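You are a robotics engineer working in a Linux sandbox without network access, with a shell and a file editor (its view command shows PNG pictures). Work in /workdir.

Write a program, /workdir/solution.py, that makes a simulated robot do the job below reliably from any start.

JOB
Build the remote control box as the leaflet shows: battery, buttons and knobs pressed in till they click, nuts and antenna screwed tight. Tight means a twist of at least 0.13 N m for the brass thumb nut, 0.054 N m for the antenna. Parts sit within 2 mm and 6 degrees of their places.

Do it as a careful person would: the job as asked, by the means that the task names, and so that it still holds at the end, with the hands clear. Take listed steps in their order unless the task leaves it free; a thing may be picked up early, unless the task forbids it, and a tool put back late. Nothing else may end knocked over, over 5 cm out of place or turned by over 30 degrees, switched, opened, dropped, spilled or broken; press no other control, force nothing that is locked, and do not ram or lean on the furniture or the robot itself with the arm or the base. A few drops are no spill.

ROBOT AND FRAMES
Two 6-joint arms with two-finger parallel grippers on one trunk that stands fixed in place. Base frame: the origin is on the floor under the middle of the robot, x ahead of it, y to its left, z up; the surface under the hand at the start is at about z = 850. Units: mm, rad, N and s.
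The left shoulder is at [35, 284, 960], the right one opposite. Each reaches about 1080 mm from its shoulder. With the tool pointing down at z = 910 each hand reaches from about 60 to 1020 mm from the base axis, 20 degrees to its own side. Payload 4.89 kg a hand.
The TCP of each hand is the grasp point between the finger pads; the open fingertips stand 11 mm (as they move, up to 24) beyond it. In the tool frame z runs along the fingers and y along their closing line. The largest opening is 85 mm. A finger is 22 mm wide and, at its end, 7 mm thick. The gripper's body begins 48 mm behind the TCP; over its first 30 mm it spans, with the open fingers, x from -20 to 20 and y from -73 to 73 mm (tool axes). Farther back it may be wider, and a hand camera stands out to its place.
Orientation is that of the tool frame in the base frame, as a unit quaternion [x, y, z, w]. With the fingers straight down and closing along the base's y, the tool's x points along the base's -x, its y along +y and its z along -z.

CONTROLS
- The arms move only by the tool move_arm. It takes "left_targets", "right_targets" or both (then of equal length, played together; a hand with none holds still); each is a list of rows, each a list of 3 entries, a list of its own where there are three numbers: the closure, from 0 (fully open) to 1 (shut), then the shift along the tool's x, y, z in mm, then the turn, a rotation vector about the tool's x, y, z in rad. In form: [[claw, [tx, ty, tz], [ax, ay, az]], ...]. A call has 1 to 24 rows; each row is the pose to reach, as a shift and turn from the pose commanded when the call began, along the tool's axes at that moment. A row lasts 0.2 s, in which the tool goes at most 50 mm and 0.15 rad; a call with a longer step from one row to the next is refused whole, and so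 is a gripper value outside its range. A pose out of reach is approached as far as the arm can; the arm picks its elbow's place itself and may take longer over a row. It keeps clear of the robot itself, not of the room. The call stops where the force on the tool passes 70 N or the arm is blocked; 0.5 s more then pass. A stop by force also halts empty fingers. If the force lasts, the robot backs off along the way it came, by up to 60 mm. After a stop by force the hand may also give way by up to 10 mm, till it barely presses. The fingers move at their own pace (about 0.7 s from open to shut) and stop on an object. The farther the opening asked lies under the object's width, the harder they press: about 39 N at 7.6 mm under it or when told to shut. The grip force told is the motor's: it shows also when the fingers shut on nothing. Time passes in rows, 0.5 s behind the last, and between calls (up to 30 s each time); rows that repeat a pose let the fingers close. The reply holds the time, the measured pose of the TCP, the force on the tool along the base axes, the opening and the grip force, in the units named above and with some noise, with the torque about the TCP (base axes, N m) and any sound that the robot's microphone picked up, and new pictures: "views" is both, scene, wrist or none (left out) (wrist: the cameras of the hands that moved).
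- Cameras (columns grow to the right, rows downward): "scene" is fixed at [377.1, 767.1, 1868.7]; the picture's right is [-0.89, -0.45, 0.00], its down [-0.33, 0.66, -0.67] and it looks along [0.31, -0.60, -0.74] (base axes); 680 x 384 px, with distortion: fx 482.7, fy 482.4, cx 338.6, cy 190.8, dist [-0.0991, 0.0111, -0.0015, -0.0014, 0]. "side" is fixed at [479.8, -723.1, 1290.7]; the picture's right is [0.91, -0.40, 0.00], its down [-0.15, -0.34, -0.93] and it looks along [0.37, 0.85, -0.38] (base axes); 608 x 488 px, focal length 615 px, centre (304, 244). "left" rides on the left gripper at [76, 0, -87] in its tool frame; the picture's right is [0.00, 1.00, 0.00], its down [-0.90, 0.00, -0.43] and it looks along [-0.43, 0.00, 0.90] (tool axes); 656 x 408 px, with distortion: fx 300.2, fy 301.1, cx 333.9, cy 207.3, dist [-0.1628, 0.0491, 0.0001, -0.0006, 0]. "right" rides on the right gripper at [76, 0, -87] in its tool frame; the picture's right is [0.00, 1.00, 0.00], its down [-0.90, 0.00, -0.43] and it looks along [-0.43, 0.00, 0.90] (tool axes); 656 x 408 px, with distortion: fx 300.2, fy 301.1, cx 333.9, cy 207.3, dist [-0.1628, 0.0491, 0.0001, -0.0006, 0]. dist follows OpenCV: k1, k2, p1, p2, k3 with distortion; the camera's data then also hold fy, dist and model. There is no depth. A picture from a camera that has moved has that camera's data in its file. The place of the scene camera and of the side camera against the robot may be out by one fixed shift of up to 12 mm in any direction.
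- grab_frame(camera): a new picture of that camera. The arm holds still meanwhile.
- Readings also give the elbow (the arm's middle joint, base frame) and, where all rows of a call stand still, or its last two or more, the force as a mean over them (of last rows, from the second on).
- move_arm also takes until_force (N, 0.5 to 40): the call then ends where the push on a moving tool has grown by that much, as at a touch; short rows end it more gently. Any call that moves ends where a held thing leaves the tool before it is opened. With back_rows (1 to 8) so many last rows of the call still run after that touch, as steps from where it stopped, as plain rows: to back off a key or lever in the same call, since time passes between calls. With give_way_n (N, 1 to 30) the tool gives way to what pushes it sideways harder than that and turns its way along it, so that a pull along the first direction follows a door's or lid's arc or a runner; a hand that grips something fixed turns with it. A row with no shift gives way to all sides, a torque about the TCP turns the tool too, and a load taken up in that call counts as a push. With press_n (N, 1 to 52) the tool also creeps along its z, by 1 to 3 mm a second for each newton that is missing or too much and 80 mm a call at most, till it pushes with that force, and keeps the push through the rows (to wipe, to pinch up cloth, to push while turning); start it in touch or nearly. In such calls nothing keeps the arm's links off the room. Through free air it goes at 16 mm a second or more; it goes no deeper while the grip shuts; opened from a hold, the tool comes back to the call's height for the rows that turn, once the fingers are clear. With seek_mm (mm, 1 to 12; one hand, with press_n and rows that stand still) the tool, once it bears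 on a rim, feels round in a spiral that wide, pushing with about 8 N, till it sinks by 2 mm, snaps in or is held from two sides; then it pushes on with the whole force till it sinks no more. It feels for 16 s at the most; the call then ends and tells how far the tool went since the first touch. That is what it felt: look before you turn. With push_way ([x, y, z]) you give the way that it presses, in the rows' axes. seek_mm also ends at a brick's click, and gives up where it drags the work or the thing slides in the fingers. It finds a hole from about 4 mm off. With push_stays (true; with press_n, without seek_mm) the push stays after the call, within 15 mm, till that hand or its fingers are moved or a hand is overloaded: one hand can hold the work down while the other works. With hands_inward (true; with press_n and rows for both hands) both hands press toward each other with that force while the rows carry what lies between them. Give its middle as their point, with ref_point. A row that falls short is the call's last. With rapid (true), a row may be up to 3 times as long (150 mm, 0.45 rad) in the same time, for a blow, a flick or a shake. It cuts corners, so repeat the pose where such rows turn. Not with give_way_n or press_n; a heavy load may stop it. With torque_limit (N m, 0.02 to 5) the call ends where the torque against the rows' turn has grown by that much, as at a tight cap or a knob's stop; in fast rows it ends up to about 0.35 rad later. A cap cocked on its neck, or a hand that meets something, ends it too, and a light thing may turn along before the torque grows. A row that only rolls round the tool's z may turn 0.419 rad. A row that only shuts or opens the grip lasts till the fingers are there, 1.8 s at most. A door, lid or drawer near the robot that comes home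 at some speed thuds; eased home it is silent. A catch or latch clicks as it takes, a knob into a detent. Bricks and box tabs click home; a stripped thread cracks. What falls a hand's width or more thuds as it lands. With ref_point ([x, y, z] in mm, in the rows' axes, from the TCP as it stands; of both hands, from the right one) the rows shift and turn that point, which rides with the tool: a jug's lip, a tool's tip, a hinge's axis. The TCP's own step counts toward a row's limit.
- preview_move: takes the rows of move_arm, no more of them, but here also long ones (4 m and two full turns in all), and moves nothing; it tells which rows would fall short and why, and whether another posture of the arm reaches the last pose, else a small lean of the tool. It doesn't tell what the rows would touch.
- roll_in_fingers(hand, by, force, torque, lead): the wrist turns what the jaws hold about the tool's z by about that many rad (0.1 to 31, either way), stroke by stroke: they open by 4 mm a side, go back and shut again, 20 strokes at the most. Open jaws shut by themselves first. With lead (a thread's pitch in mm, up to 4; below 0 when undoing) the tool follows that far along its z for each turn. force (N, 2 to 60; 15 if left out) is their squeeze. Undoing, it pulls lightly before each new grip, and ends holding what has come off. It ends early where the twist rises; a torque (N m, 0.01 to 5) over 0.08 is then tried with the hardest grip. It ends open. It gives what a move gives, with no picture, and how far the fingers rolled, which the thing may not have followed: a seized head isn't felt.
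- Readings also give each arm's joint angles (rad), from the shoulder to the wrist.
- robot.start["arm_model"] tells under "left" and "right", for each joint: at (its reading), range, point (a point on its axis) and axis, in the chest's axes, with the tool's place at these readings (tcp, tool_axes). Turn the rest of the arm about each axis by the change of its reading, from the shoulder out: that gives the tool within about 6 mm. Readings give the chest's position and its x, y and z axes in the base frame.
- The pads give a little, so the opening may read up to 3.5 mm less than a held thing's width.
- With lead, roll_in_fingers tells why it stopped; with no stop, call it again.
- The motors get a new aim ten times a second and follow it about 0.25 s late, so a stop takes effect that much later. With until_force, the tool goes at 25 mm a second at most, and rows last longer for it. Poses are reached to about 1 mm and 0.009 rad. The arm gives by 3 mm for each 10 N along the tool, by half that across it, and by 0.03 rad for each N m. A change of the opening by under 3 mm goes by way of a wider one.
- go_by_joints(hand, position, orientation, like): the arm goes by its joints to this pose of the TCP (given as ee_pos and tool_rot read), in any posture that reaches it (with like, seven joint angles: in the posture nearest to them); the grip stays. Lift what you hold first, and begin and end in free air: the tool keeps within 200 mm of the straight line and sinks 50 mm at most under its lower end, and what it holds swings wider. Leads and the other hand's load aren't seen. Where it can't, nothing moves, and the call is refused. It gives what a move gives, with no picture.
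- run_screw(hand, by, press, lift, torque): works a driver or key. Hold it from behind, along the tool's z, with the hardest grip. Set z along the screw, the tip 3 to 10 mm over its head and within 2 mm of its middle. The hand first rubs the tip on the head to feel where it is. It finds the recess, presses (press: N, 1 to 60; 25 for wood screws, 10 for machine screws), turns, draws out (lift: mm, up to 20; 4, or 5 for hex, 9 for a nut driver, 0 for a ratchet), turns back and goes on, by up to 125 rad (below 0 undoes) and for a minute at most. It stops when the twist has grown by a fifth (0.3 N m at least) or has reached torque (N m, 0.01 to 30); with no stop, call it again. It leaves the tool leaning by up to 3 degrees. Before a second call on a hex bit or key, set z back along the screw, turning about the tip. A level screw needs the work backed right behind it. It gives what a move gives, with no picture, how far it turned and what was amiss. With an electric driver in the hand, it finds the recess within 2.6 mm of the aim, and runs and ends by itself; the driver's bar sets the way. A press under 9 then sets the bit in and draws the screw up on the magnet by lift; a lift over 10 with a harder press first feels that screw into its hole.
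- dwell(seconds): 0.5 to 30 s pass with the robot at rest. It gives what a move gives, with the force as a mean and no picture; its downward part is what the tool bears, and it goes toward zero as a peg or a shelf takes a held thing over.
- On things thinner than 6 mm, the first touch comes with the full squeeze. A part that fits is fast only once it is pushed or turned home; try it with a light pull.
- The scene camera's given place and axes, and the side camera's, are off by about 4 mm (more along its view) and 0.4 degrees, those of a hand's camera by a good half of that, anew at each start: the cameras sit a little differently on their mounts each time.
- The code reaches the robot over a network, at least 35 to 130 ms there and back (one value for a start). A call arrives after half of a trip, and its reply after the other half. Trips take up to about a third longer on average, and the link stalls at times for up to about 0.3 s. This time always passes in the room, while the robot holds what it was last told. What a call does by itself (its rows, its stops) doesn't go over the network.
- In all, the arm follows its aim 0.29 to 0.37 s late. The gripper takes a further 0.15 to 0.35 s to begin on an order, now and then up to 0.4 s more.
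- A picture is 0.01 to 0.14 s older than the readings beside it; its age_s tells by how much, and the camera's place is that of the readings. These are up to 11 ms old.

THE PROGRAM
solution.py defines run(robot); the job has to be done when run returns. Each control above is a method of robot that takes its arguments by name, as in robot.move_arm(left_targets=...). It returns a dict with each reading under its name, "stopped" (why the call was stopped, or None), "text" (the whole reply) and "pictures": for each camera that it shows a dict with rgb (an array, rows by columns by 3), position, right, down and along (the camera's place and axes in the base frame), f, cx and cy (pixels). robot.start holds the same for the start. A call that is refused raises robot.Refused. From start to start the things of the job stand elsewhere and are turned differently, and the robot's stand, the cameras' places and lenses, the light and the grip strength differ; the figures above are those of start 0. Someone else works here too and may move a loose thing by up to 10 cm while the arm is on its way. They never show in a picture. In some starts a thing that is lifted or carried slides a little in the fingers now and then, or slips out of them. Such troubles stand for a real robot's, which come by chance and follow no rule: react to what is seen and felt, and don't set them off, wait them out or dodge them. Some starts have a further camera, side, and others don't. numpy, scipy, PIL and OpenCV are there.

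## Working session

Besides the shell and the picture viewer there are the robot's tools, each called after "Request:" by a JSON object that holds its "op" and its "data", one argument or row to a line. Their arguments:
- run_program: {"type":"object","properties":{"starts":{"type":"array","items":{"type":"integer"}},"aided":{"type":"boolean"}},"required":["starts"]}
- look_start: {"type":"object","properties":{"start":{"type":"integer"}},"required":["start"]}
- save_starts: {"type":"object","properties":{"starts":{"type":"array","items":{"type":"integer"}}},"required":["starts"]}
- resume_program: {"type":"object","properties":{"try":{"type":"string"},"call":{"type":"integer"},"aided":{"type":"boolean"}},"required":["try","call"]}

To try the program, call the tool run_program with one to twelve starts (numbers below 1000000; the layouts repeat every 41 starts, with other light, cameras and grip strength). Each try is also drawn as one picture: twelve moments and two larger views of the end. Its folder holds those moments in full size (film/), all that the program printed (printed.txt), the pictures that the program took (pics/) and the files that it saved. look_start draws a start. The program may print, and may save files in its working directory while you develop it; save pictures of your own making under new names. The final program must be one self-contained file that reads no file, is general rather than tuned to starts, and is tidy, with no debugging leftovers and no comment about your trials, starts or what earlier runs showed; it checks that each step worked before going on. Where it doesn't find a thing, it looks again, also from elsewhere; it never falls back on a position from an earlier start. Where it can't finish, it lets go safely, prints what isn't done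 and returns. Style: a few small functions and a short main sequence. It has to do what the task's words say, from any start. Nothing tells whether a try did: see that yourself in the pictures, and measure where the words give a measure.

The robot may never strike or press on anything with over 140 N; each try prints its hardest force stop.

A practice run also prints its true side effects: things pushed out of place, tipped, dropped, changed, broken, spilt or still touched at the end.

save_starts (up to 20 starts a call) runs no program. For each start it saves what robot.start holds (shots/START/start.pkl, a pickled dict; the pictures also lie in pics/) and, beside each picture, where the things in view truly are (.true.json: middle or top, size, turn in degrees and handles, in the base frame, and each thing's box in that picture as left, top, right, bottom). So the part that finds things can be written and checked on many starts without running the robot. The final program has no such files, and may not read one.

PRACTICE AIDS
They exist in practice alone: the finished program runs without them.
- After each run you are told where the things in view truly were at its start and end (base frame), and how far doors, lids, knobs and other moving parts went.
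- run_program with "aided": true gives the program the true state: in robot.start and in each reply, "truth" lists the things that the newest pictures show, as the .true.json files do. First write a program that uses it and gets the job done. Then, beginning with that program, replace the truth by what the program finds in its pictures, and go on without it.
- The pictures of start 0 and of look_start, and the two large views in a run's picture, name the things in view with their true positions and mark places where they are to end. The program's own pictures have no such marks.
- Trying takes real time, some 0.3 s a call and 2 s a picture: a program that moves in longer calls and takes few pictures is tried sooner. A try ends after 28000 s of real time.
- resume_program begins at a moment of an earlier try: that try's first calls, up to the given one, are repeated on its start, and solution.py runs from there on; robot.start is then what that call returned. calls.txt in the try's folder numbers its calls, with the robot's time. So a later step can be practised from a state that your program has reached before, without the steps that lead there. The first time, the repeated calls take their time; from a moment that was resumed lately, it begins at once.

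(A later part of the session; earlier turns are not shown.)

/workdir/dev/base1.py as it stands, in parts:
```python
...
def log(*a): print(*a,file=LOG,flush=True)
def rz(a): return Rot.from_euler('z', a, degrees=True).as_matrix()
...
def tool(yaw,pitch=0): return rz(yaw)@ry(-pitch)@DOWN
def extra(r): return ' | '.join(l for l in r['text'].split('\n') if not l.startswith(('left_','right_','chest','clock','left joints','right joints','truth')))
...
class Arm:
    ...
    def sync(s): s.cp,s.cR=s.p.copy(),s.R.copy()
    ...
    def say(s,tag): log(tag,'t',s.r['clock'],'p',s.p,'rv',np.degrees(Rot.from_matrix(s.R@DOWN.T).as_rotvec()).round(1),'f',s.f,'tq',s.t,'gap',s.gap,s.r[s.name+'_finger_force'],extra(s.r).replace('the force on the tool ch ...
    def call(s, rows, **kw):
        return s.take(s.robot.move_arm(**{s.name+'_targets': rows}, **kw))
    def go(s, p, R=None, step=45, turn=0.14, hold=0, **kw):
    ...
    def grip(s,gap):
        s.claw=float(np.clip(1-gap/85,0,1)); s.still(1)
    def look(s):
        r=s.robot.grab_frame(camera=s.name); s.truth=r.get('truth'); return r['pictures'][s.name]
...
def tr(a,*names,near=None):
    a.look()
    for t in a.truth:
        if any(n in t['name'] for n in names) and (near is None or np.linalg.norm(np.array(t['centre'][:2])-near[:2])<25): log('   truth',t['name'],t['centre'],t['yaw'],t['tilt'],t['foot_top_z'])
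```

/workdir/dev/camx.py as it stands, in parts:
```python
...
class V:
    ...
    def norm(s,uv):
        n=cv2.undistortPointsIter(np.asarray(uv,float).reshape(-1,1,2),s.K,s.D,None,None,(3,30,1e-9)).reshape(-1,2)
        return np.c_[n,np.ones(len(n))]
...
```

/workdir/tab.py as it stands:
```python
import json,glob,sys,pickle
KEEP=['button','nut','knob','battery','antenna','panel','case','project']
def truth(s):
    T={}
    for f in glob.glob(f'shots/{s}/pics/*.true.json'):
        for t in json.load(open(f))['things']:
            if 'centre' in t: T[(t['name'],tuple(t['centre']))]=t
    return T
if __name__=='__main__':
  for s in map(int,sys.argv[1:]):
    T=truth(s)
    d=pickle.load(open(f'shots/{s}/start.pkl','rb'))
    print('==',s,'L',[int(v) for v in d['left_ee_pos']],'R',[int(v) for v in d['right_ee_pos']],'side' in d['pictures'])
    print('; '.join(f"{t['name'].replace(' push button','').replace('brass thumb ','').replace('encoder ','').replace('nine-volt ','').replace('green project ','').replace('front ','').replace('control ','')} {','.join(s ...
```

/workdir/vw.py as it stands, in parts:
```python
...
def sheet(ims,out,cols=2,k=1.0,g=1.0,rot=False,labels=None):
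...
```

```bash
cd /workdir; cat dev/base1.py - > solution.py <<'E'
def play(a,poses,**kw):
    """poses: (p,R,claw)"""
    rows=[];last=np.zeros(3)
    for p,R,c in poses:
        w=Rot.from_matrix(a.cR.T@R).as_rotvec(); n=np.linalg.norm(w)
        if n>1e-6 and np.linalg.norm(w-last)>np.pi: w=w*(1-2*np.pi/n)
        last=w; rows.append([c,(a.cR.T@(p-a.cp)).tolist(),w.tolist()])
    r=a.call(rows,**kw); a.claw=poses[-1][2]
    if r['stopped'] or 'out of reach' in r['text']: a.sync(); a.say('STOP')
    else: a.cp,a.cR=poses[-1][0].copy(),poses[-1][1].copy()
def arc(p,R,T,deg,step,claw,dz=0):
    n=int(np.ceil(abs(deg)/step))
    return [(T+rz(deg*k/n)@(p-T)+UP*dz*k/n,rz(deg*k/n)@R,claw) for k in range(1,n+1)]
def yaw(R): return np.degrees(np.arctan2(-R.cR[1,0],-R.cR[0,0]))
def ny(a,T):
    a.look(); t=min([t for t in a.truth if 'nut' in t['name']],key=lambda t:np.hypot(*(np.array(t['centre'][:2])-T[:2]))); return t['centre'],t['yaw'],t['tilt']
def run(robot):
    L, R = Arm(robot,'left'), Arm(robot,'right')
    C=np.array([577.5,70.5,0.]); M=rz(-90); OP=1-28/85
    T=C+M@[82,43,0]
    R.grip(28); R.go(T+933.5*UP)
    def cycle(deg):
        play(R,[(R.cp,R.cR,OP)]+arc(R.cp,R.cR,T,150-yaw(R),23.5,OP))
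        play(R,[(R.cp,R.cR,1)]+arc(R.cp,R.cR,T,-deg,23.5,1)); log('cycle',R.r['clock'],ny(R,T),R.t,R.f)
    for k in range(4): cycle(300)
    cycle(70)
    for i in range(14):
        play(R,arc(R.cp,R.cR,T,-5,5,1)); t=R.t[2]; log(i,round(yaw(R)),t,ny(R,T)[1],R.gap)
    for st in (4,8,20):
        play(R,arc(R.cp,R.cR,T,-50,st,1)); log('slip',st,R.t[2],ny(R,T),extra(R.r))
    R.grip(28); R.go(T+1000*UP); play(R,arc(R.cp,R.cR,R.cp,-yaw(R),23,OP))
    # tilted nut
    th=28; s,c=np.sin(np.radians(th)),np.cos(np.radians(th))
    def pose(foot,y,h):
        Rm=tool(y,th); m=foot+rz(y)@[6,0,h+11*s]; return m-Rm[:,2]*24,Rm
    R.claw=1-34/85
    p,Rm=pose(np.array([809,-228,850.]),0,1.5); R.go(p+110*UP,Rm); R.look(); R.go(p+10*UP); R.go(p); R.grip(0); R.say('grip'); R.look(); R.go(p+140*UP)
    T=C+M@[-82,43,0]; az=45
    p,Rm=pose(T+913*UP,az+45,1.5); R.go(p+70*UP,Rm); R.go(p+5*UP); R.say('over'); c0=ny(R,T); log(c0,T)
    p=p-np.array([*(np.array(c0[0][:2])-T[:2]),0])*0.7; R.go(p-2.5*UP,step=3); R.say('on'); log(ny(R,T))
    for k in range(8):
        rapid=k>=4; st=17 if rapid else 8.4
        a=arc(R.cp,R.cR,T,-90,st,1,-0.25); b=arc(a[-1][0],a[-1][1],T,90,st,OP)
        play(R,[(R.cp,R.cR,1)]+a+[(a[-1][0],a[-1][1],OP)]+b,rapid=rapid); log(k,R.r['clock'],ny(R,T),R.p-R.cp,extra(R.r))
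    tr(R,'panel','case')
E
```

```text
(no output)
```

Request:
{"op": "resume_program", "data": {
  "try": "010_start33",
  "call": 145,
  "aided": true
}}

```text
start 33: the program ran to its end; ended at 298 s after 83 calls; force stops 0; side effects: none; picture: runs/012_start33/film.png
truly, at the start (base frame, mm): front panel middle [578.0, 280.0, 884.0], turned -90.0 degrees; nine-volt battery middle [520.0, -202.0, 868.0], turned -86.0 degrees; brass thumb nut middle [511.0, -101.0, 865.0], turned 137.0 degrees; brass thumb nut middle [809.0, -228.0, 856.0], turned 47.0 degrees; green push button middle [654.0, -322.0, 864.0], turned 131.0 degrees; yellow push button middle [584.0, -118.0, 873.0], turned 145.0 degrees; red push button middle [721.0, -176.0, 864.0], turned -117.0 degrees; blue push button middle [747.0, -298.0, 864.0], turned -25.0 degrees; encoder knob middle [624.0, -164.0, 867.0], turned 94.0 degrees; encoder knob middle [516.0, -274.0, 858.0], turned -159.0 degrees; encoder knob middle [650.0, -59.0, 867.0], turned -130.0 degrees; antenna middle [580.0, -215.0, 892.0], turned -90.0 degrees; control case middle [578.0, 70.0, 886.0], turned -90.0 degrees; green project board middle [578.0, 70.0, 861.0], turned -90.0 degrees; remote control leaflet middle [778.0, 70.0, 983.0], turned -90.0 degrees; battery pack middle [591.0, 462.0, 896.0], turned -90.0 degrees
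truly, at the end (base frame, mm): front panel middle [576.0, 71.0, 916.0], turned -90.0 degrees; nine-volt battery middle [568.0, 30.0, 874.0], turned -90.0 degrees; brass thumb nut middle [620.0, -12.0, 914.0], turned -95.0 degrees; brass thumb nut middle [620.0, 152.0, 917.0], turned 159.0 degrees; green push button middle [654.0, -322.0, 864.0], turned 131.0 degrees; yellow push button middle [582.0, -118.0, 873.0], turned 145.0 degrees; red push button middle [723.0, -186.0, 864.0], turned -134.0 degrees; blue push button middle [747.0, -298.0, 864.0], turned -25.0 degrees; encoder knob middle [622.0, -164.0, 867.0], turned 94.0 degrees; encoder knob middle [516.0, -274.0, 858.0], turned -159.0 degrees; encoder knob middle [648.0, -59.0, 867.0], turned -130.0 degrees; antenna middle [578.0, -215.0, 892.0], turned -90.0 degrees; control case middle [576.0, 70.0, 886.0], turned -90.0 degrees; green project board middle [577.0, 70.0, 861.0], turned -90.0 degrees; remote control leaflet middle [788.0, 53.0, 983.0], turned -84.0 degrees; servo horn middle [599.0, 528.0, 921.0], turned to -0.0 degrees (shut -92.0, open 92.0)
truly, parts that move: servo tester switch turns from -12 (shut) to 12 (open) degrees: -12 at the start, -12 to -12 on the way, -12 at the end; sweep button slides from 0 (shut) to 3 (open) mm: -0 at the start, -0 to -0 on the way, -0 at the end; fourth-lowest-row far-right drawer slides from 0 (shut) to 118 (open) mm: 0.1 at the start, 0.1 to 0.1 on the way, 0.1 at the end; third-lowest-row far-right drawer slides from 0 (shut) to 118 (open) mm: 0.1 at the start, 0.1 to 0.1 on the way, 0.1 at the end; second-lowest-row far-right drawer slides from 0 (shut) to 118 (open) mm: 0.1 at the start, 0.1 to 0.1 on the way, 0.1 at the end; fifth-lowest-row far-right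 drawer slides from 0 (shut) to 118 (open) mm: 4 at the start, 4 to 4 on the way, 4 at the end; bottom-row far-right drawer slides from 0 (shut) to 118 (open) mm: 0.2 at the start, 0.2 to 0.2 on the way, 0.2 at the end; servo horn turns from -92 (shut) to 92 (open) degrees: -0 at the start, -0 to -0 on the way, -0 at the end
```

```bash
cd /workdir; d=$(ls -d runs/*|tail -1); cat $d/log.txt| sed 's/  */ /g; s/; the commanded pose is now the measured one//'
```

```text
cycle 183.5 ([621.0, -11.0, 916.0], -82.0, 0) [-0.14 -0.14 0.01] [-0.4 -3.7 0.8]
cycle 191.6 ([621.0, -11.0, 916.0], -24.0, 0) [-0.13 -0.13 0. ] [ 1.7 -5.1 0.5]
cycle 200.2 ([621.0, -12.0, 915.0], 51.0, 0) [-0.13 -0.11 0.01] [ 6.5 -0.9 0.5]
cycle 208.8 ([622.0, -11.0, 914.0], 109.0, 0) [-0.03 -0.05 0.02] [ 0.8 -5. 0.5]
cycle 214.8 ([621.0, -12.0, 914.0], 39.0, 0) [-0.03 -0.1 0.02] [ 5.8 0.7 -0.3]
0 75 0.06 34.0 19.7
1 70 0.02 29.0 19.7
2 65 0.01 24.0 19.7
3 60 -0.01 19.0 19.7
4 55 0.05 14.0 19.7
5 50 0.03 9.0 19.7
6 45 0.03 5.0 19.7
7 40 0.05 0.0 19.7
8 35 0.02 -5.0 19.7
9 30 0.03 -10.0 19.7
10 25 0.02 -14.0 19.7
11 20 0.03 -18.0 19.2
12 15 0.03 -22.0 19.2
13 10 0.02 -27.0 19.2
slip 4 0.09 ([620.0, -12.0, 914.0], -63.0, 0) 
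slip 8 0.17 ([620.0, -12.0, 914.0], -92.0, 0) 
slip 20 0.15 ([620.0, -12.0, 914.0], -95.0, 0) 
grip t 247.2 p [ 802.5 -226.9 877.5] rv [ 0.5 -27.7 0.1] f [-0.2 0.2 0.5] tq [0.03 0. 0.04] gap 19.3 28.3 
over t 253.0 p [617.6 146.9 947. ] rv [ 22.3 -22.2 88.1] f [ 0. -0.3 -0.4] tq [-0.01 0.03 -0.01] gap 19.3 28.6 
([618.0, 153.0, 925.0], 137.0, 1) [620.5 152.5 0. ]
on t 254.4 p [620.8 146.6 940.1] rv [ 22.5 -22. 88.1] f [-1.4 -3.2 -0.1] tq [-0.07 0. 0. ] gap 19.3 29.0 
([621.0, 153.0, 919.0], 138.0, 0)
0 260.5 ([620.0, 152.0, 919.0], 49.0, 0) [-1.25 0.82 1.8 ] 
1 267.1 ([620.0, 152.0, 918.0], -40.0, 0) [-1.35 1.12 1.55] 
2 273.5 ([620.0, 152.0, 918.0], -126.0, 0) [-1.55 0.92 1.4 ] 
3 279.9 ([620.0, 152.0, 918.0], 157.0, 0) [-1.65 0.62 1.05] 
4 284.3 ([620.0, 152.0, 918.0], 68.0, 0) [-0.85 0.82 1.6 ] 
5 288.7 ([620.0, 152.0, 918.0], -21.0, 0) [-1.85 0.12 1.45] 
6 293.1 ([620.0, 152.0, 917.0], -109.0, 0) [-1.55 1.22 1.9 ] 
7 297.5 ([620.0, 152.0, 917.0], 159.0, 0) [-1.15 0.72 1.35] 
 truth front panel [576.0, 71.0, 916.0] -90.0 0 [896.0, 935.0]
 truth control case [576.0, 70.0, 886.0] -90.0 0 [859.0, 913.0]
```

```bash
cd /workdir && ls && ls dev runs && cat dev/base1.py && cat dev/reach.py && cat dev/camx.py
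```

```text
dev
pics
runs
shots
solution.py
start0
tab.py
v
vw.py
dev:
base0.py
base1.py
camx.py
reach.py

runs:
002_start1
004_start21
005_start33
006_start10
006_start22
006_start33
006_start39
007_start33
008_start33
009_start33
010_start33
011_start33
012_start33
import numpy as np, cv2, pickle
from scipy.spatial.transform import Rotation as Rot
np.set_printoptions(precision=2,suppress=True,linewidth=200)
DOWN = np.diag([-1.0, 1.0, -1.0]); UP=np.array([0,0,1.])
CAM = np.array([76.0, 0, -87])
LOG=open('log.txt','w')
def log(*a): print(*a,file=LOG,flush=True)
def rz(a): return Rot.from_euler('z', a, degrees=True).as_matrix()
def ry(a): return Rot.from_euler('y', a, degrees=True).as_matrix()
def rx(a): return Rot.from_euler('x', a, degrees=True).as_matrix()
def tool(yaw,pitch=0): return rz(yaw)@ry(-pitch)@DOWN
def extra(r): return ' | '.join(l for l in r['text'].split('\n') if not l.startswith(('left_','right_','chest','clock','left joints','right joints','truth')))
def tip(g): return 11+np.sqrt(57**2-(g/2-5)**2)-43
class Arm:
    def __init__(s, robot, name):
        s.robot, s.name = robot, name
        s.take(robot.start); s.sync()
        s.claw = 1.0 if robot.start[name+'_finger_force']>5 else max(0,1-s.gap/85)
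    def sync(s): s.cp,s.cR=s.p.copy(),s.R.copy()
    def take(s, r):
        s.r = r
        s.p = np.array(r[s.name+'_ee_pos'], float)
        s.R = Rot.from_quat(r[s.name+'_tool_rot']).as_matrix()
        s.f = np.array(r[s.name+'_contact_force']); s.gap = r[s.name+'_finger_gap']; s.t=np.array(r[s.name+'_ft_torque'])
        return r
    def say(s,tag): log(tag,'t',s.r['clock'],'p',s.p,'rv',np.degrees(Rot.from_matrix(s.R@DOWN.T).as_rotvec()).round(1),'f',s.f,'tq',s.t,'gap',s.gap,s.r[s.name+'_finger_force'],extra(s.r).replace('the force on the tool changed by as much as was asked; the commanded pose now lies on the row\'s line, as far along as the tool got','FORCE'))
    def call(s, rows, **kw):
        return s.take(s.robot.move_arm(**{s.name+'_targets': rows}, **kw))
    def go(s, p, R=None, step=45, turn=0.14, hold=0, **kw):
        R = s.cR if R is None else R
        while True:
            d = s.cR.T @ (np.asarray(p, float) - s.cp); w = Rot.from_matrix(s.cR.T @ R).as_rotvec()
            n = int(max(1, np.ceil(np.linalg.norm(d)/step), np.ceil(np.linalg.norm(w)/turn))); m=min(n,24)
            rows=[[s.claw, (d*k/n).tolist(), (w*k/n).tolist()] for k in range(1, m+1)]
            r = s.call((rows+rows[-1:]*hold)[:24], **kw)
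            if 'out of reach' in r['text']: s.say('SHORT'); raise RuntimeError('short')
            if r['stopped']: s.sync(); return r
            s.cp=s.cp+s.cR@d*m/n; s.cR=s.cR@Rot.from_rotvec(w*m/n).as_matrix()
            if m==n: return r
    def fine(s,p,R=None):
        s.go(p,R); e=s.p-s.cp
        if np.linalg.norm(e)>1.2: s.cp=s.cp+0.7*e; s.go(p)
    def probe(s,T,offs,z0,depth=9):
        for o in offs:
            q=T+np.array([*o,0])
            s.go(q+z0*UP); keep=s.cp.copy(); cR=s.cR.copy()
            s.go(q+(z0-depth)*UP,step=3); log(' probe',o,'at',s.p-T,'f',s.f,extra(s.r))
            s.go(keep)
    def still(s,n=1,**kw): return s.call([[s.claw,[0,0,0],[0,0,0]]]*n,**kw)
    def grip(s,gap):
        s.claw=float(np.clip(1-gap/85,0,1)); s.still(1)
    def look(s):
        r=s.robot.grab_frame(camera=s.name); s.truth=r.get('truth'); return r['pictures'][s.name]
    def view(s, target, dist, yaw=0, pitch=0):
        R = tool(yaw,pitch)
        al = R @ np.array([-0.43, 0, 0.903])
        s.go(np.asarray(target) - al*dist - R @ CAM, R,hold=1)
        return s.look()
    def pick(s,p,R,opening):
        p=np.array(p,float); s.claw=1-opening/85
        s.go([s.cp[0],s.cp[1],max(s.cp[2],990)]); s.go([p[0],p[1],990],R); s.fine(p+15*UP); s.go(p); s.grip(0); s.say('gripped'); s.go([p[0],p[1],990])
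    def pickn(s,name,near,h,R,opening):
        s.claw=1-opening/85; s.go([s.cp[0],s.cp[1],max(s.cp[2],990)])
        t=None
        for i in range(3):
            s.go([near[0],near[1],960],R); s.look()
            t=min([t for t in s.truth if name in t['name']],key=lambda t:np.hypot(*(np.array(t['centre'][:2])-near)))
            if np.hypot(*(np.array(t['centre'][:2])-near))<3: break
            near=np.array(t['centre'][:2])
        p=np.array([*t['centre'][:2],t['foot_top_z'][0]+h]); s.fine(p+15*UP); s.go(p); s.grip(0); s.say('gripped'); s.go([p[0],p[1],990])
    def profile(s,dz,n,fmax):
        for i in range(n):
            s.go(s.cp-dz*UP); s.say(' ')
            if s.f[2]>fmax: break
def tr(a,*names,near=None):
    a.look()
    for t in a.truth:
        if any(n in t['name'] for n in names) and (near is None or np.linalg.norm(np.array(t['centre'][:2])-near[:2])<25): log('   truth',t['name'],t['centre'],t['yaw'],t['tilt'],t['foot_top_z'])
import sys; sys.path.insert(0,'.')
import numpy as np
from tab import truth
def span(side,p,a):
    b=np.array([60,420*side,960.]); w=p-242*a-b
    q=np.arctan2(w[1],w[0])+side*np.arcsin(134/np.hypot(*w[:2]))
    e=np.array([np.cos(q),np.sin(q),0]); n=np.array([-e[1],e[0],0])
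    u=np.cross(a,n); u/=np.linalg.norm(u)
    w1=w-100*u
    return np.hypot(w1@e,w1[2])
def need(side,p):
    for t in range(0,70):
        b=np.array([60,420*side]); az=np.arctan2(*(p[:2]-b)[::-1])
        s=np.sin(np.radians(t)); a=np.array([s*np.cos(az),s*np.sin(az),-np.cos(np.radians(t))])
        if span(side,p,a)<805: return t
    return 99
for s in range(40):
    T=list(truth(s).values()); an=[t for t in T if t['name']=='antenna'][0]; y=np.radians(an['yaw'])
    R=np.array([[np.cos(y),-np.sin(y),0],[np.sin(y),np.cos(y),0],[0,0,1]]); c=np.array(an['centre'])-R@[285,2,0]; c[2]=0
    F=dict(bat=(38,-15,895),hand=(2,-5,950),nL=(-82,43,945),nR=(82,43,945),gr=(-62,6,945),kn=(51,6,945),ant=(36,43,950))
    pan=[t for t in T if t['name']=='front panel'][0]
    parts=[t for t in T if any(k in t['name'] for k in ['push button','thumb','encoder','nine','antenna'])]
    print(s,c[:2].round(),an['yaw'],' '.join(f"{k}:{need(1,c+R@v)}/{need(-1,c+R@v)}" for k,v in F.items()),'| panel',need(1,np.array(pan['centre'])+[0,0,30]),int((pan['yaw']-an['yaw']+180)%360-180),'| parts',max(need(-1,np.array(t['centre'])+[0,0,20]) for t in parts))
import numpy as np, cv2, pickle
from scipy.spatial.transform import Rotation as Rot
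from scipy.optimize import least_squares
class V:
    def __init__(s,p,fix=np.zeros(6)):
        s.pic=p; s.rgb=p['rgb']
        s.K=np.array([[p['f'],0,p['cx']],[0,p.get('fy',p['f']),p['cy']],[0,0,1.]]); s.D=np.array(p.get('dist',np.zeros(5)),float)
        s.R0=Rot.from_matrix(np.array([p['right'],p['down'],p['along']]).T).as_matrix(); s.c0=np.array(p['position'],float); s.set(fix)
    def set(s,fix):
        s.c=s.c0+s.R0@fix[:3]; s.R=s.R0@Rot.from_rotvec(fix[3:6]).as_matrix(); return s
    def px(s,P):
        q=(np.asarray(P,float)-s.c)@s.R; x=q[...,0]/q[...,2]; y=q[...,1]/q[...,2]; r=x*x+y*y
        k1,k2,p1,p2,k3=s.D; g=1+r*(k1+r*(k2+r*k3))
        return np.stack([s.K[0,0]*(x*g+2*p1*x*y+p2*(r+2*x*x))+s.K[0,2], s.K[1,1]*(y*g+p1*(r+2*y*y)+2*p2*x*y)+s.K[1,2]],-1)
    def norm(s,uv):
        n=cv2.undistortPointsIter(np.asarray(uv,float).reshape(-1,1,2),s.K,s.D,None,None,(3,30,1e-9)).reshape(-1,2)
        return np.c_[n,np.ones(len(n))]
    def ray(s,uv):
        d=s.norm(uv)@s.R.T; return d/np.linalg.norm(d,axis=1,keepdims=True)
    def ortho(s,o,ex,ey,w,h,k):
        X,Y=np.meshgrid((np.arange(int(w*k))-(w*k-1)/2)/k,-(np.arange(int(h*k))-(h*k-1)/2)/k)
        P=np.asarray(o)+X[...,None]*np.asarray(ex)+Y[...,None]*np.asarray(ey)
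        uv=s.px(P).astype(np.float32)
        return cv2.remap(s.rgb,uv[...,0],uv[...,1],cv2.INTER_CUBIC)
def calib(views,verbose=True):
    sift=cv2.SIFT_create(contrastThreshold=0.015,enable_precise_upscale=True)
    F=[]
    for v in views:
        g=cv2.cvtColor(v.rgb,cv2.COLOR_RGB2GRAY); g=(255*(g/255.)**0.6).astype(np.uint8)
        k,d=sift.detectAndCompute(g,None); F.append((v.norm([p.pt for p in k]),d))
    M=[]
    for i in range(len(views)):
        for j in range(i):
            m=[a for a,b in cv2.BFMatcher().knnMatch(F[i][1],F[j][1],k=2) if a.distance<0.7*b.distance]
            if len(m)>8: M.append((i,j,F[i][0][[a.queryIdx for a in m]],F[j][0][[a.trainIdx for a in m]]))
    def res1(i,j,a,b):
        A,B=views[i],views[j]; t=B.c-A.c; t/=np.linalg.norm(t)
        da,db=a@A.R.T,b@B.R.T
        na,nb=np.cross(t,da),np.cross(t,db)
        e=(na*db).sum(1)
        return 300*e/np.sqrt(((na@B.R)[:,:2]**2).sum(1)+((nb@A.R)[:,:2]**2).sum(1))
    def res(x):
        for v in views: v.set(x*[1,1,1,.001,.001,.001])
        return np.concatenate([res1(*m) for m in M]+[x/[3,3,3,5,5,5]*0.3])
    x=np.zeros(6)
    for th,sc in((8,2),(2.5,.6),(1.2,.3)):
        res(x); M=[(i,j,a[k],b[k]) for i,j,a,b in M for k in [(abs(res1(i,j,a,b))<th)&(np.linalg.norm(a-b,axis=1)>0.01)]]
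        o=least_squares(res,x,loss='cauchy',f_scale=sc); x=o.x
    r=res(x)
    if verbose: print(len(r),'rms',r.std().round(3),'x',x.round(2),'sd',(np.sqrt(np.diag(np.linalg.inv(o.jac.T@o.jac)))*r.std()).round(2),[(i,j,len(a)) for i,j,a,b in M if len(a)>15])
    return x*[1,1,1,.001,.001,.001]
```

```bash
cd /workdir && cat solution.py && cat tab.py && cat vw.py
```

```text
import numpy as np, cv2, pickle
from scipy.spatial.transform import Rotation as Rot
np.set_printoptions(precision=2,suppress=True,linewidth=200)
DOWN = np.diag([-1.0, 1.0, -1.0]); UP=np.array([0,0,1.])
CAM = np.array([76.0, 0, -87])
LOG=open('log.txt','w')
def log(*a): print(*a,file=LOG,flush=True)
def rz(a): return Rot.from_euler('z', a, degrees=True).as_matrix()
def ry(a): return Rot.from_euler('y', a, degrees=True).as_matrix()
def rx(a): return Rot.from_euler('x', a, degrees=True).as_matrix()
def tool(yaw,pitch=0): return rz(yaw)@ry(-pitch)@DOWN
def extra(r): return ' | '.join(l for l in r['text'].split('\n') if not l.startswith(('left_','right_','chest','clock','left joints','right joints','truth')))
def tip(g): return 11+np.sqrt(57**2-(g/2-5)**2)-43
class Arm:
    def __init__(s, robot, name):
        s.robot, s.name = robot, name
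        s.take(robot.start); s.sync()
        s.claw = 1.0 if robot.start[name+'_finger_force']>5 else max(0,1-s.gap/85)
    def sync(s): s.cp,s.cR=s.p.copy(),s.R.copy()
    def take(s, r):
        s.r = r
        s.p = np.array(r[s.name+'_ee_pos'], float)
        s.R = Rot.from_quat(r[s.name+'_tool_rot']).as_matrix()
        s.f = np.array(r[s.name+'_contact_force']); s.gap = r[s.name+'_finger_gap']; s.t=np.array(r[s.name+'_ft_torque'])
        return r
    def say(s,tag): log(tag,'t',s.r['clock'],'p',s.p,'rv',np.degrees(Rot.from_matrix(s.R@DOWN.T).as_rotvec()).round(1),'f',s.f,'tq',s.t,'gap',s.gap,s.r[s.name+'_finger_force'],extra(s.r).replace('the force on the tool changed by as much as was asked; the commanded pose now lies on the row\'s line, as far along as the tool got','FORCE'))
    def call(s, rows, **kw):
        return s.take(s.robot.move_arm(**{s.name+'_targets': rows}, **kw))
    def go(s, p, R=None, step=45, turn=0.14, hold=0, **kw):
        R = s.cR if R is None else R
        while True:
            d = s.cR.T @ (np.asarray(p, float) - s.cp); w = Rot.from_matrix(s.cR.T @ R).as_rotvec()
            n = int(max(1, np.ceil(np.linalg.norm(d)/step), np.ceil(np.linalg.norm(w)/turn))); m=min(n,24)
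            rows=[[s.claw, (d*k/n).tolist(), (w*k/n).tolist()] for k in range(1, m+1)]
            r = s.call((rows+rows[-1:]*hold)[:24], **kw)
            if 'out of reach' in r['text']: s.say('SHORT'); raise RuntimeError('short')
            if r['stopped']: s.sync(); return r
            s.cp=s.cp+s.cR@d*m/n; s.cR=s.cR@Rot.from_rotvec(w*m/n).as_matrix()
            if m==n: return r
    def fine(s,p,R=None):
        s.go(p,R); e=s.p-s.cp
        if np.linalg.norm(e)>1.2: s.cp=s.cp+0.7*e; s.go(p)
    def probe(s,T,offs,z0,depth=9):
        for o in offs:
            q=T+np.array([*o,0])
            s.go(q+z0*UP); keep=s.cp.copy(); cR=s.cR.copy()
            s.go(q+(z0-depth)*UP,step=3); log(' probe',o,'at',s.p-T,'f',s.f,extra(s.r))
            s.go(keep)
    def still(s,n=1,**kw): return s.call([[s.claw,[0,0,0],[0,0,0]]]*n,**kw)
    def grip(s,gap):
        s.claw=float(np.clip(1-gap/85,0,1)); s.still(1)
    def look(s):
        r=s.robot.grab_frame(camera=s.name); s.truth=r.get('truth'); return r['pictures'][s.name]
    def view(s, target, dist, yaw=0, pitch=0):
        R = tool(yaw,pitch)
        al = R @ np.array([-0.43, 0, 0.903])
        s.go(np.asarray(target) - al*dist - R @ CAM, R,hold=1)
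        return s.look()
    def pick(s,p,R,opening):
        p=np.array(p,float); s.claw=1-opening/85
        s.go([s.cp[0],s.cp[1],max(s.cp[2],990)]); s.go([p[0],p[1],990],R); s.fine(p+15*UP); s.go(p); s.grip(0); s.say('gripped'); s.go([p[0],p[1],990])
    def pickn(s,name,near,h,R,opening):
        s.claw=1-opening/85; s.go([s.cp[0],s.cp[1],max(s.cp[2],990)])
        t=None
        for i in range(3):
            s.go([near[0],near[1],960],R); s.look()
            t=min([t for t in s.truth if name in t['name']],key=lambda t:np.hypot(*(np.array(t['centre'][:2])-near)))
            if np.hypot(*(np.array(t['centre'][:2])-near))<3: break
            near=np.array(t['centre'][:2])
        p=np.array([*t['centre'][:2],t['foot_top_z'][0]+h]); s.fine(p+15*UP); s.go(p); s.grip(0); s.say('gripped'); s.go([p[0],p[1],990])
    def profile(s,dz,n,fmax):
        for i in range(n):
            s.go(s.cp-dz*UP); s.say(' ')
            if s.f[2]>fmax: break
def tr(a,*names,near=None):
    a.look()
    for t in a.truth:
        if any(n in t['name'] for n in names) and (near is None or np.linalg.norm(np.array(t['centre'][:2])-near[:2])<25): log('   truth',t['name'],t['centre'],t['yaw'],t['tilt'],t['foot_top_z'])
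def play(a,poses,**kw):
    """poses: (p,R,claw)"""
    rows=[];last=np.zeros(3)
    for p,R,c in poses:
        w=Rot.from_matrix(a.cR.T@R).as_rotvec(); n=np.linalg.norm(w)
        if n>1e-6 and np.linalg.norm(w-last)>np.pi: w=w*(1-2*np.pi/n)
        last=w; rows.append([c,(a.cR.T@(p-a.cp)).tolist(),w.tolist()])
    r=a.call(rows,**kw); a.claw=poses[-1][2]
    if r['stopped'] or 'out of reach' in r['text']: a.sync(); a.say('STOP')
    else: a.cp,a.cR=poses[-1][0].copy(),poses[-1][1].copy()
def arc(p,R,T,deg,step,claw,dz=0):
    n=int(np.ceil(abs(deg)/step))
    return [(T+rz(deg*k/n)@(p-T)+UP*dz*k/n,rz(deg*k/n)@R,claw) for k in range(1,n+1)]
def yaw(R): return np.degrees(np.arctan2(-R.cR[1,0],-R.cR[0,0]))
def ny(a,T):
    a.look(); t=min([t for t in a.truth if 'nut' in t['name']],key=lambda t:np.hypot(*(np.array(t['centre'][:2])-T[:2]))); return t['centre'],t['yaw'],t['tilt']
def run(robot):
    L, R = Arm(robot,'left'), Arm(robot,'right')
    C=np.array([577.5,70.5,0.]); M=rz(-90); OP=1-28/85
    T=C+M@[82,43,0]
    R.grip(28); R.go(T+933.5*UP)
    def cycle(deg):
        play(R,[(R.cp,R.cR,OP)]+arc(R.cp,R.cR,T,150-yaw(R),23.5,OP))
        play(R,[(R.cp,R.cR,1)]+arc(R.cp,R.cR,T,-deg,23.5,1)); log('cycle',R.r['clock'],ny(R,T),R.t,R.f)
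    for k in range(4): cycle(300)
    cycle(70)
    for i in range(14):
        play(R,arc(R.cp,R.cR,T,-5,5,1)); t=R.t[2]; log(i,round(yaw(R)),t,ny(R,T)[1],R.gap)
    for st in (4,8,20):
        play(R,arc(R.cp,R.cR,T,-50,st,1)); log('slip',st,R.t[2],ny(R,T),extra(R.r))
    R.grip(28); R.go(T+1000*UP); play(R,arc(R.cp,R.cR,R.cp,-yaw(R),23,OP))
    # tilted nut
    th=28; s,c=np.sin(np.radians(th)),np.cos(np.radians(th))
    def pose(foot,y,h):
        Rm=tool(y,th); m=foot+rz(y)@[6,0,h+11*s]; return m-Rm[:,2]*24,Rm
    R.claw=1-34/85
    p,Rm=pose(np.array([809,-228,850.]),0,1.5); R.go(p+110*UP,Rm); R.look(); R.go(p+10*UP); R.go(p); R.grip(0); R.say('grip'); R.look(); R.go(p+140*UP)
    T=C+M@[-82,43,0]; az=45
    p,Rm=pose(T+913*UP,az+45,1.5); R.go(p+70*UP,Rm); R.go(p+5*UP); R.say('over'); c0=ny(R,T); log(c0,T)
    p=p-np.array([*(np.array(c0[0][:2])-T[:2]),0])*0.7; R.go(p-2.5*UP,step=3); R.say('on'); log(ny(R,T))
    for k in range(8):
        rapid=k>=4; st=17 if rapid else 8.4
        a=arc(R.cp,R.cR,T,-90,st,1,-0.25); b=arc(a[-1][0],a[-1][1],T,90,st,OP)
        play(R,[(R.cp,R.cR,1)]+a+[(a[-1][0],a[-1][1],OP)]+b,rapid=rapid); log(k,R.r['clock'],ny(R,T),R.p-R.cp,extra(R.r))
    tr(R,'panel','case')
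import json,glob,sys,pickle
KEEP=['button','nut','knob','battery','antenna','panel','case','project']
def truth(s):
    T={}
    for f in glob.glob(f'shots/{s}/pics/*.true.json'):
        for t in json.load(open(f))['things']:
            if 'centre' in t: T[(t['name'],tuple(t['centre']))]=t
    return T
if __name__=='__main__':
  for s in map(int,sys.argv[1:]):
    T=truth(s)
    d=pickle.load(open(f'shots/{s}/start.pkl','rb'))
    print('==',s,'L',[int(v) for v in d['left_ee_pos']],'R',[int(v) for v in d['right_ee_pos']],'side' in d['pictures'])
    print('; '.join(f"{t['name'].replace(' push button','').replace('brass thumb ','').replace('encoder ','').replace('nine-volt ','').replace('green project ','').replace('front ','').replace('control ','')} {','.join(str(int(x)) for x in t['centre'])}"+(f" y{int(t['yaw'])}" if any(k in t['name'] for k in ['panel','case','project','batt','anten']) else '')+(f" t{t['tilt']}" if t.get('tilt') else '') for k,t in sorted(T.items()) if any(k in t['name'] for k in KEEP)))
import cv2,sys,numpy as np
def crop(f,x0,y0,x1,y1,k,out,g=1.0):
    im=cv2.imread(f)[y0:y1,x0:x1]
    if g!=1: im=(255*(im/255.)**g).astype(np.uint8)
    cv2.imwrite(out,cv2.resize(im,None,fx=k,fy=k,interpolation=cv2.INTER_CUBIC))
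if __name__=='__main__':
    a=sys.argv
    crop(a[1],*map(int,a[2:6]),float(a[6]),a[7],float(a[8]) if len(a)>8 else 1)
def sheet(ims,out,cols=2,k=1.0,g=1.0,rot=False,labels=None):
    ims=[np.ascontiguousarray(i[::-1,::-1]) if rot else i for i in ims]
    ims=[cv2.resize((255*(i/255.)**g).astype(np.uint8),None,fx=k,fy=k,interpolation=cv2.INTER_CUBIC) for i in ims]
    h=max(i.shape[0] for i in ims); w=max(i.shape[1] for i in ims)
    rows=(len(ims)+cols-1)//cols
    S=np.zeros((rows*h,cols*w,3),np.uint8)
    for n,i in enumerate(ims):
        i=np.ascontiguousarray(i)
        if labels: cv2.putText(i,str(labels[n]),(3,14),0,0.5,(255,0,255),1)
        S[n//cols*h:n//cols*h+i.shape[0],n%cols*w:n%cols*w+i.shape[1]]=i
    cv2.imwrite(out,S[:,:,::-1])
```

View /workdir/start0/pics/000_scene.png

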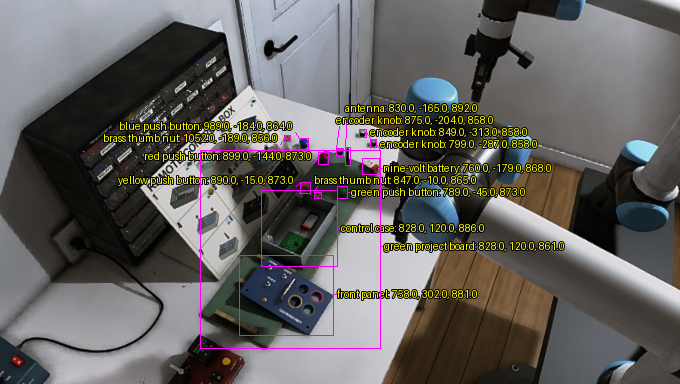

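```bash
cd /workdir && python3 -c "
import pickle
from vw import sheet
V=pickle.load(open('runs/004_start21/views.pkl','rb'))
print(len(V), type(V[0]), V[0].keys() if isinstance(V[0],dict) else '')
ims=[v['rgb'] if isinstance(v,dict) else v[0]['rgb'] for v in V]
sheet([ims[i] for i in (0,5,6,8,11,12)],'v/s.png',2,1.0,1.0,True)
"; python3 tab.py 0 1 2 3 4 5 6 7 8 9 10 11
```

```text
14 <class 'dict'> dict_keys(['position', 'right', 'down', 'along', 'f', 'cx', 'cy', 'fy', 'dist', 'model', 'age_s', 'rgb'])
== 0 L [524, 197, 1159] R [510, -231, 1195] True
antenna 830,-165,892 y-90; blue 989,-184,864; nut 847,-10,865; nut 1052,-189,856; case 828,120,886 y-90; knob 799,-287,858; knob 849,-313,858; knob 875,-204,858; panel 758,302,881 y-2 t12; board 828,120,861 y-90; green 789,-45,873; battery 760,-179,868 y-19; red 899,-144,873; yellow 890,-15,873
== 1 L [575, 163, 1122] R [621, -461, 1158] True
antenna 576,-244,892 y-135; blue 653,-168,873; nut 635,-98,865; nut 675,-112,865; knob 464,-268,858; knob 653,-354,858; knob 765,-374,858; panel 919,156,884 y-179; green 578,-322,864; battery 578,-139,868 y83; red 629,-233,873; yellow 725,-180,873
== 2 L [472, 33, 1179] R [614, -433, 1125] True
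antenna 541,-279,892 y-135; blue 614,-281,873; nut 559,-317,865; nut 698,-424,856; knob 480,-378,858; knob 621,-194,867; knob 647,-362,858; panel 878,113,884 y-20; green 678,-203,873; battery 508,-228,868 y-131; red 632,-436,864; yellow 564,-161,873
== 3 L [473, 22, 1163] R [496, -448, 1109] True
antenna 541,-279,892 y-135; blue 551,-369,863 t83; nut 600,-133,865; nut 677,-188,865; knob 428,-310,858; knob 464,-335,858; knob 719,-443,858; panel 890,72,884 y-135; green 664,-350,864; battery 554,-225,868 y121; red 503,-373,864; yellow 570,-469,864
== 4 L [447, 156, 1201] R [512, -225, 1200] True
antenna 612,-138,892 y-135; blue 495,-142,864; nut 528,-193,856; nut 718,-222,856; knob 676,-229,860 t86; knob 693,-289,858; knob 714,-138,867; panel 928,272,882 y-159 t10; green 570,-218,864; battery 578,-86,868 y-131; red 632,-28,873; yellow 736,-87,873
== 5 L [530, 182, 1149] R [564, -314, 1173] True
antenna 647,-173,892 y-135; blue 627,-312,864; nut 689,-343,856; nut 751,-327,856; knob 544,-191,858; knob 627,-211,858; knob 758,-214,860 t86; panel 996,178,884 y-135; green 705,-165,873; battery 622,-97,868 y73; red 776,-262,864; yellow 778,-113,873
== 6 L [472, 45, 1180] R [502, -394, 1185] True
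antenna 576,-315,892 y-135; blue 652,-413,863 t83; nut 478,-341,856; nut 532,-342,856; knob 607,-351,867; knob 641,-323,867; knob 666,-467,858; panel 925,37,884 y-135; green 535,-444,864; battery 543,-263,868 y-131; red 702,-213,873; yellow 593,-232,873
== 7 L [464, 94, 1161] R [531, -350, 1129] True
antenna 541,-279,892 y-135; blue 583,-322,873; nut 530,-349,856; nut 723,-403,856; knob 467,-363,858; knob 611,-164,867; knob 698,-223,867; panel 890,72,884 y-135; green 654,-249,873; battery 546,-185,868 y-106; red 483,-245,873; yellow 641,-447,864
== 8 L [540, 148, 1112] R [494, -264, 1107] True
antenna 612,-279,892 y-135; blue 582,-306,864; nut 651,-175,865; nut 769,-406,856; case 812,-76,886 y-135; knob 655,-239,867; knob 667,-392,858; knob 698,-335,862 t27; panel 916,136,881 y-100 t8; board 812,-76,861 y-135; green 689,-286,873; battery 533,-256,864 y-30 t25; red 725,-251,873; yellow 561,-402,864
== 9 L [565, 260, 1161] R [560, -276, 1121] True
antenna 612,-138,892 y-135; blue 535,-121,864; nut 565,-226,856; nut 670,-9,865; knob 625,-56,867; knob 635,-269,858; knob 744,-44,867; panel 964,248,884 y137; green 548,-179,864; battery 578,-86,868 y-131; red 692,-125,873; yellow 682,-324,864
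== 10 L [570, 228, 1108] R [546, -334, 1135] True
antenna 730,-165,892 y-90; battery pack 741,512,896 y-90; blue 809,-170,873; nut 696,-293,856; nut 896,-116,856; case 728,120,886 y-90; knob 662,-9,867; knob 728,-65,867; knob 769,-227,858; panel 669,331,883 y179 t8; board 728,120,861 y-90; green 770,-88,873; battery 676,-65,868 y-35; red 812,-281,864; sweep button 687,508,883; yellow 790,-15,873
== 11 L [468, 69, 1165] R [548, -368, 1213] True
antenna 612,-350,892 y-135; blue 564,-405,864; nut 643,-223,865; nut 716,-411,856; knob 680,-346,867; knob 714,-544,858; knob 728,-324,867; panel 964,33,884 y110; green 633,-454,863 t83; battery 518,-345,859 y-97; red 665,-187,873; yellow 742,-450,864
```

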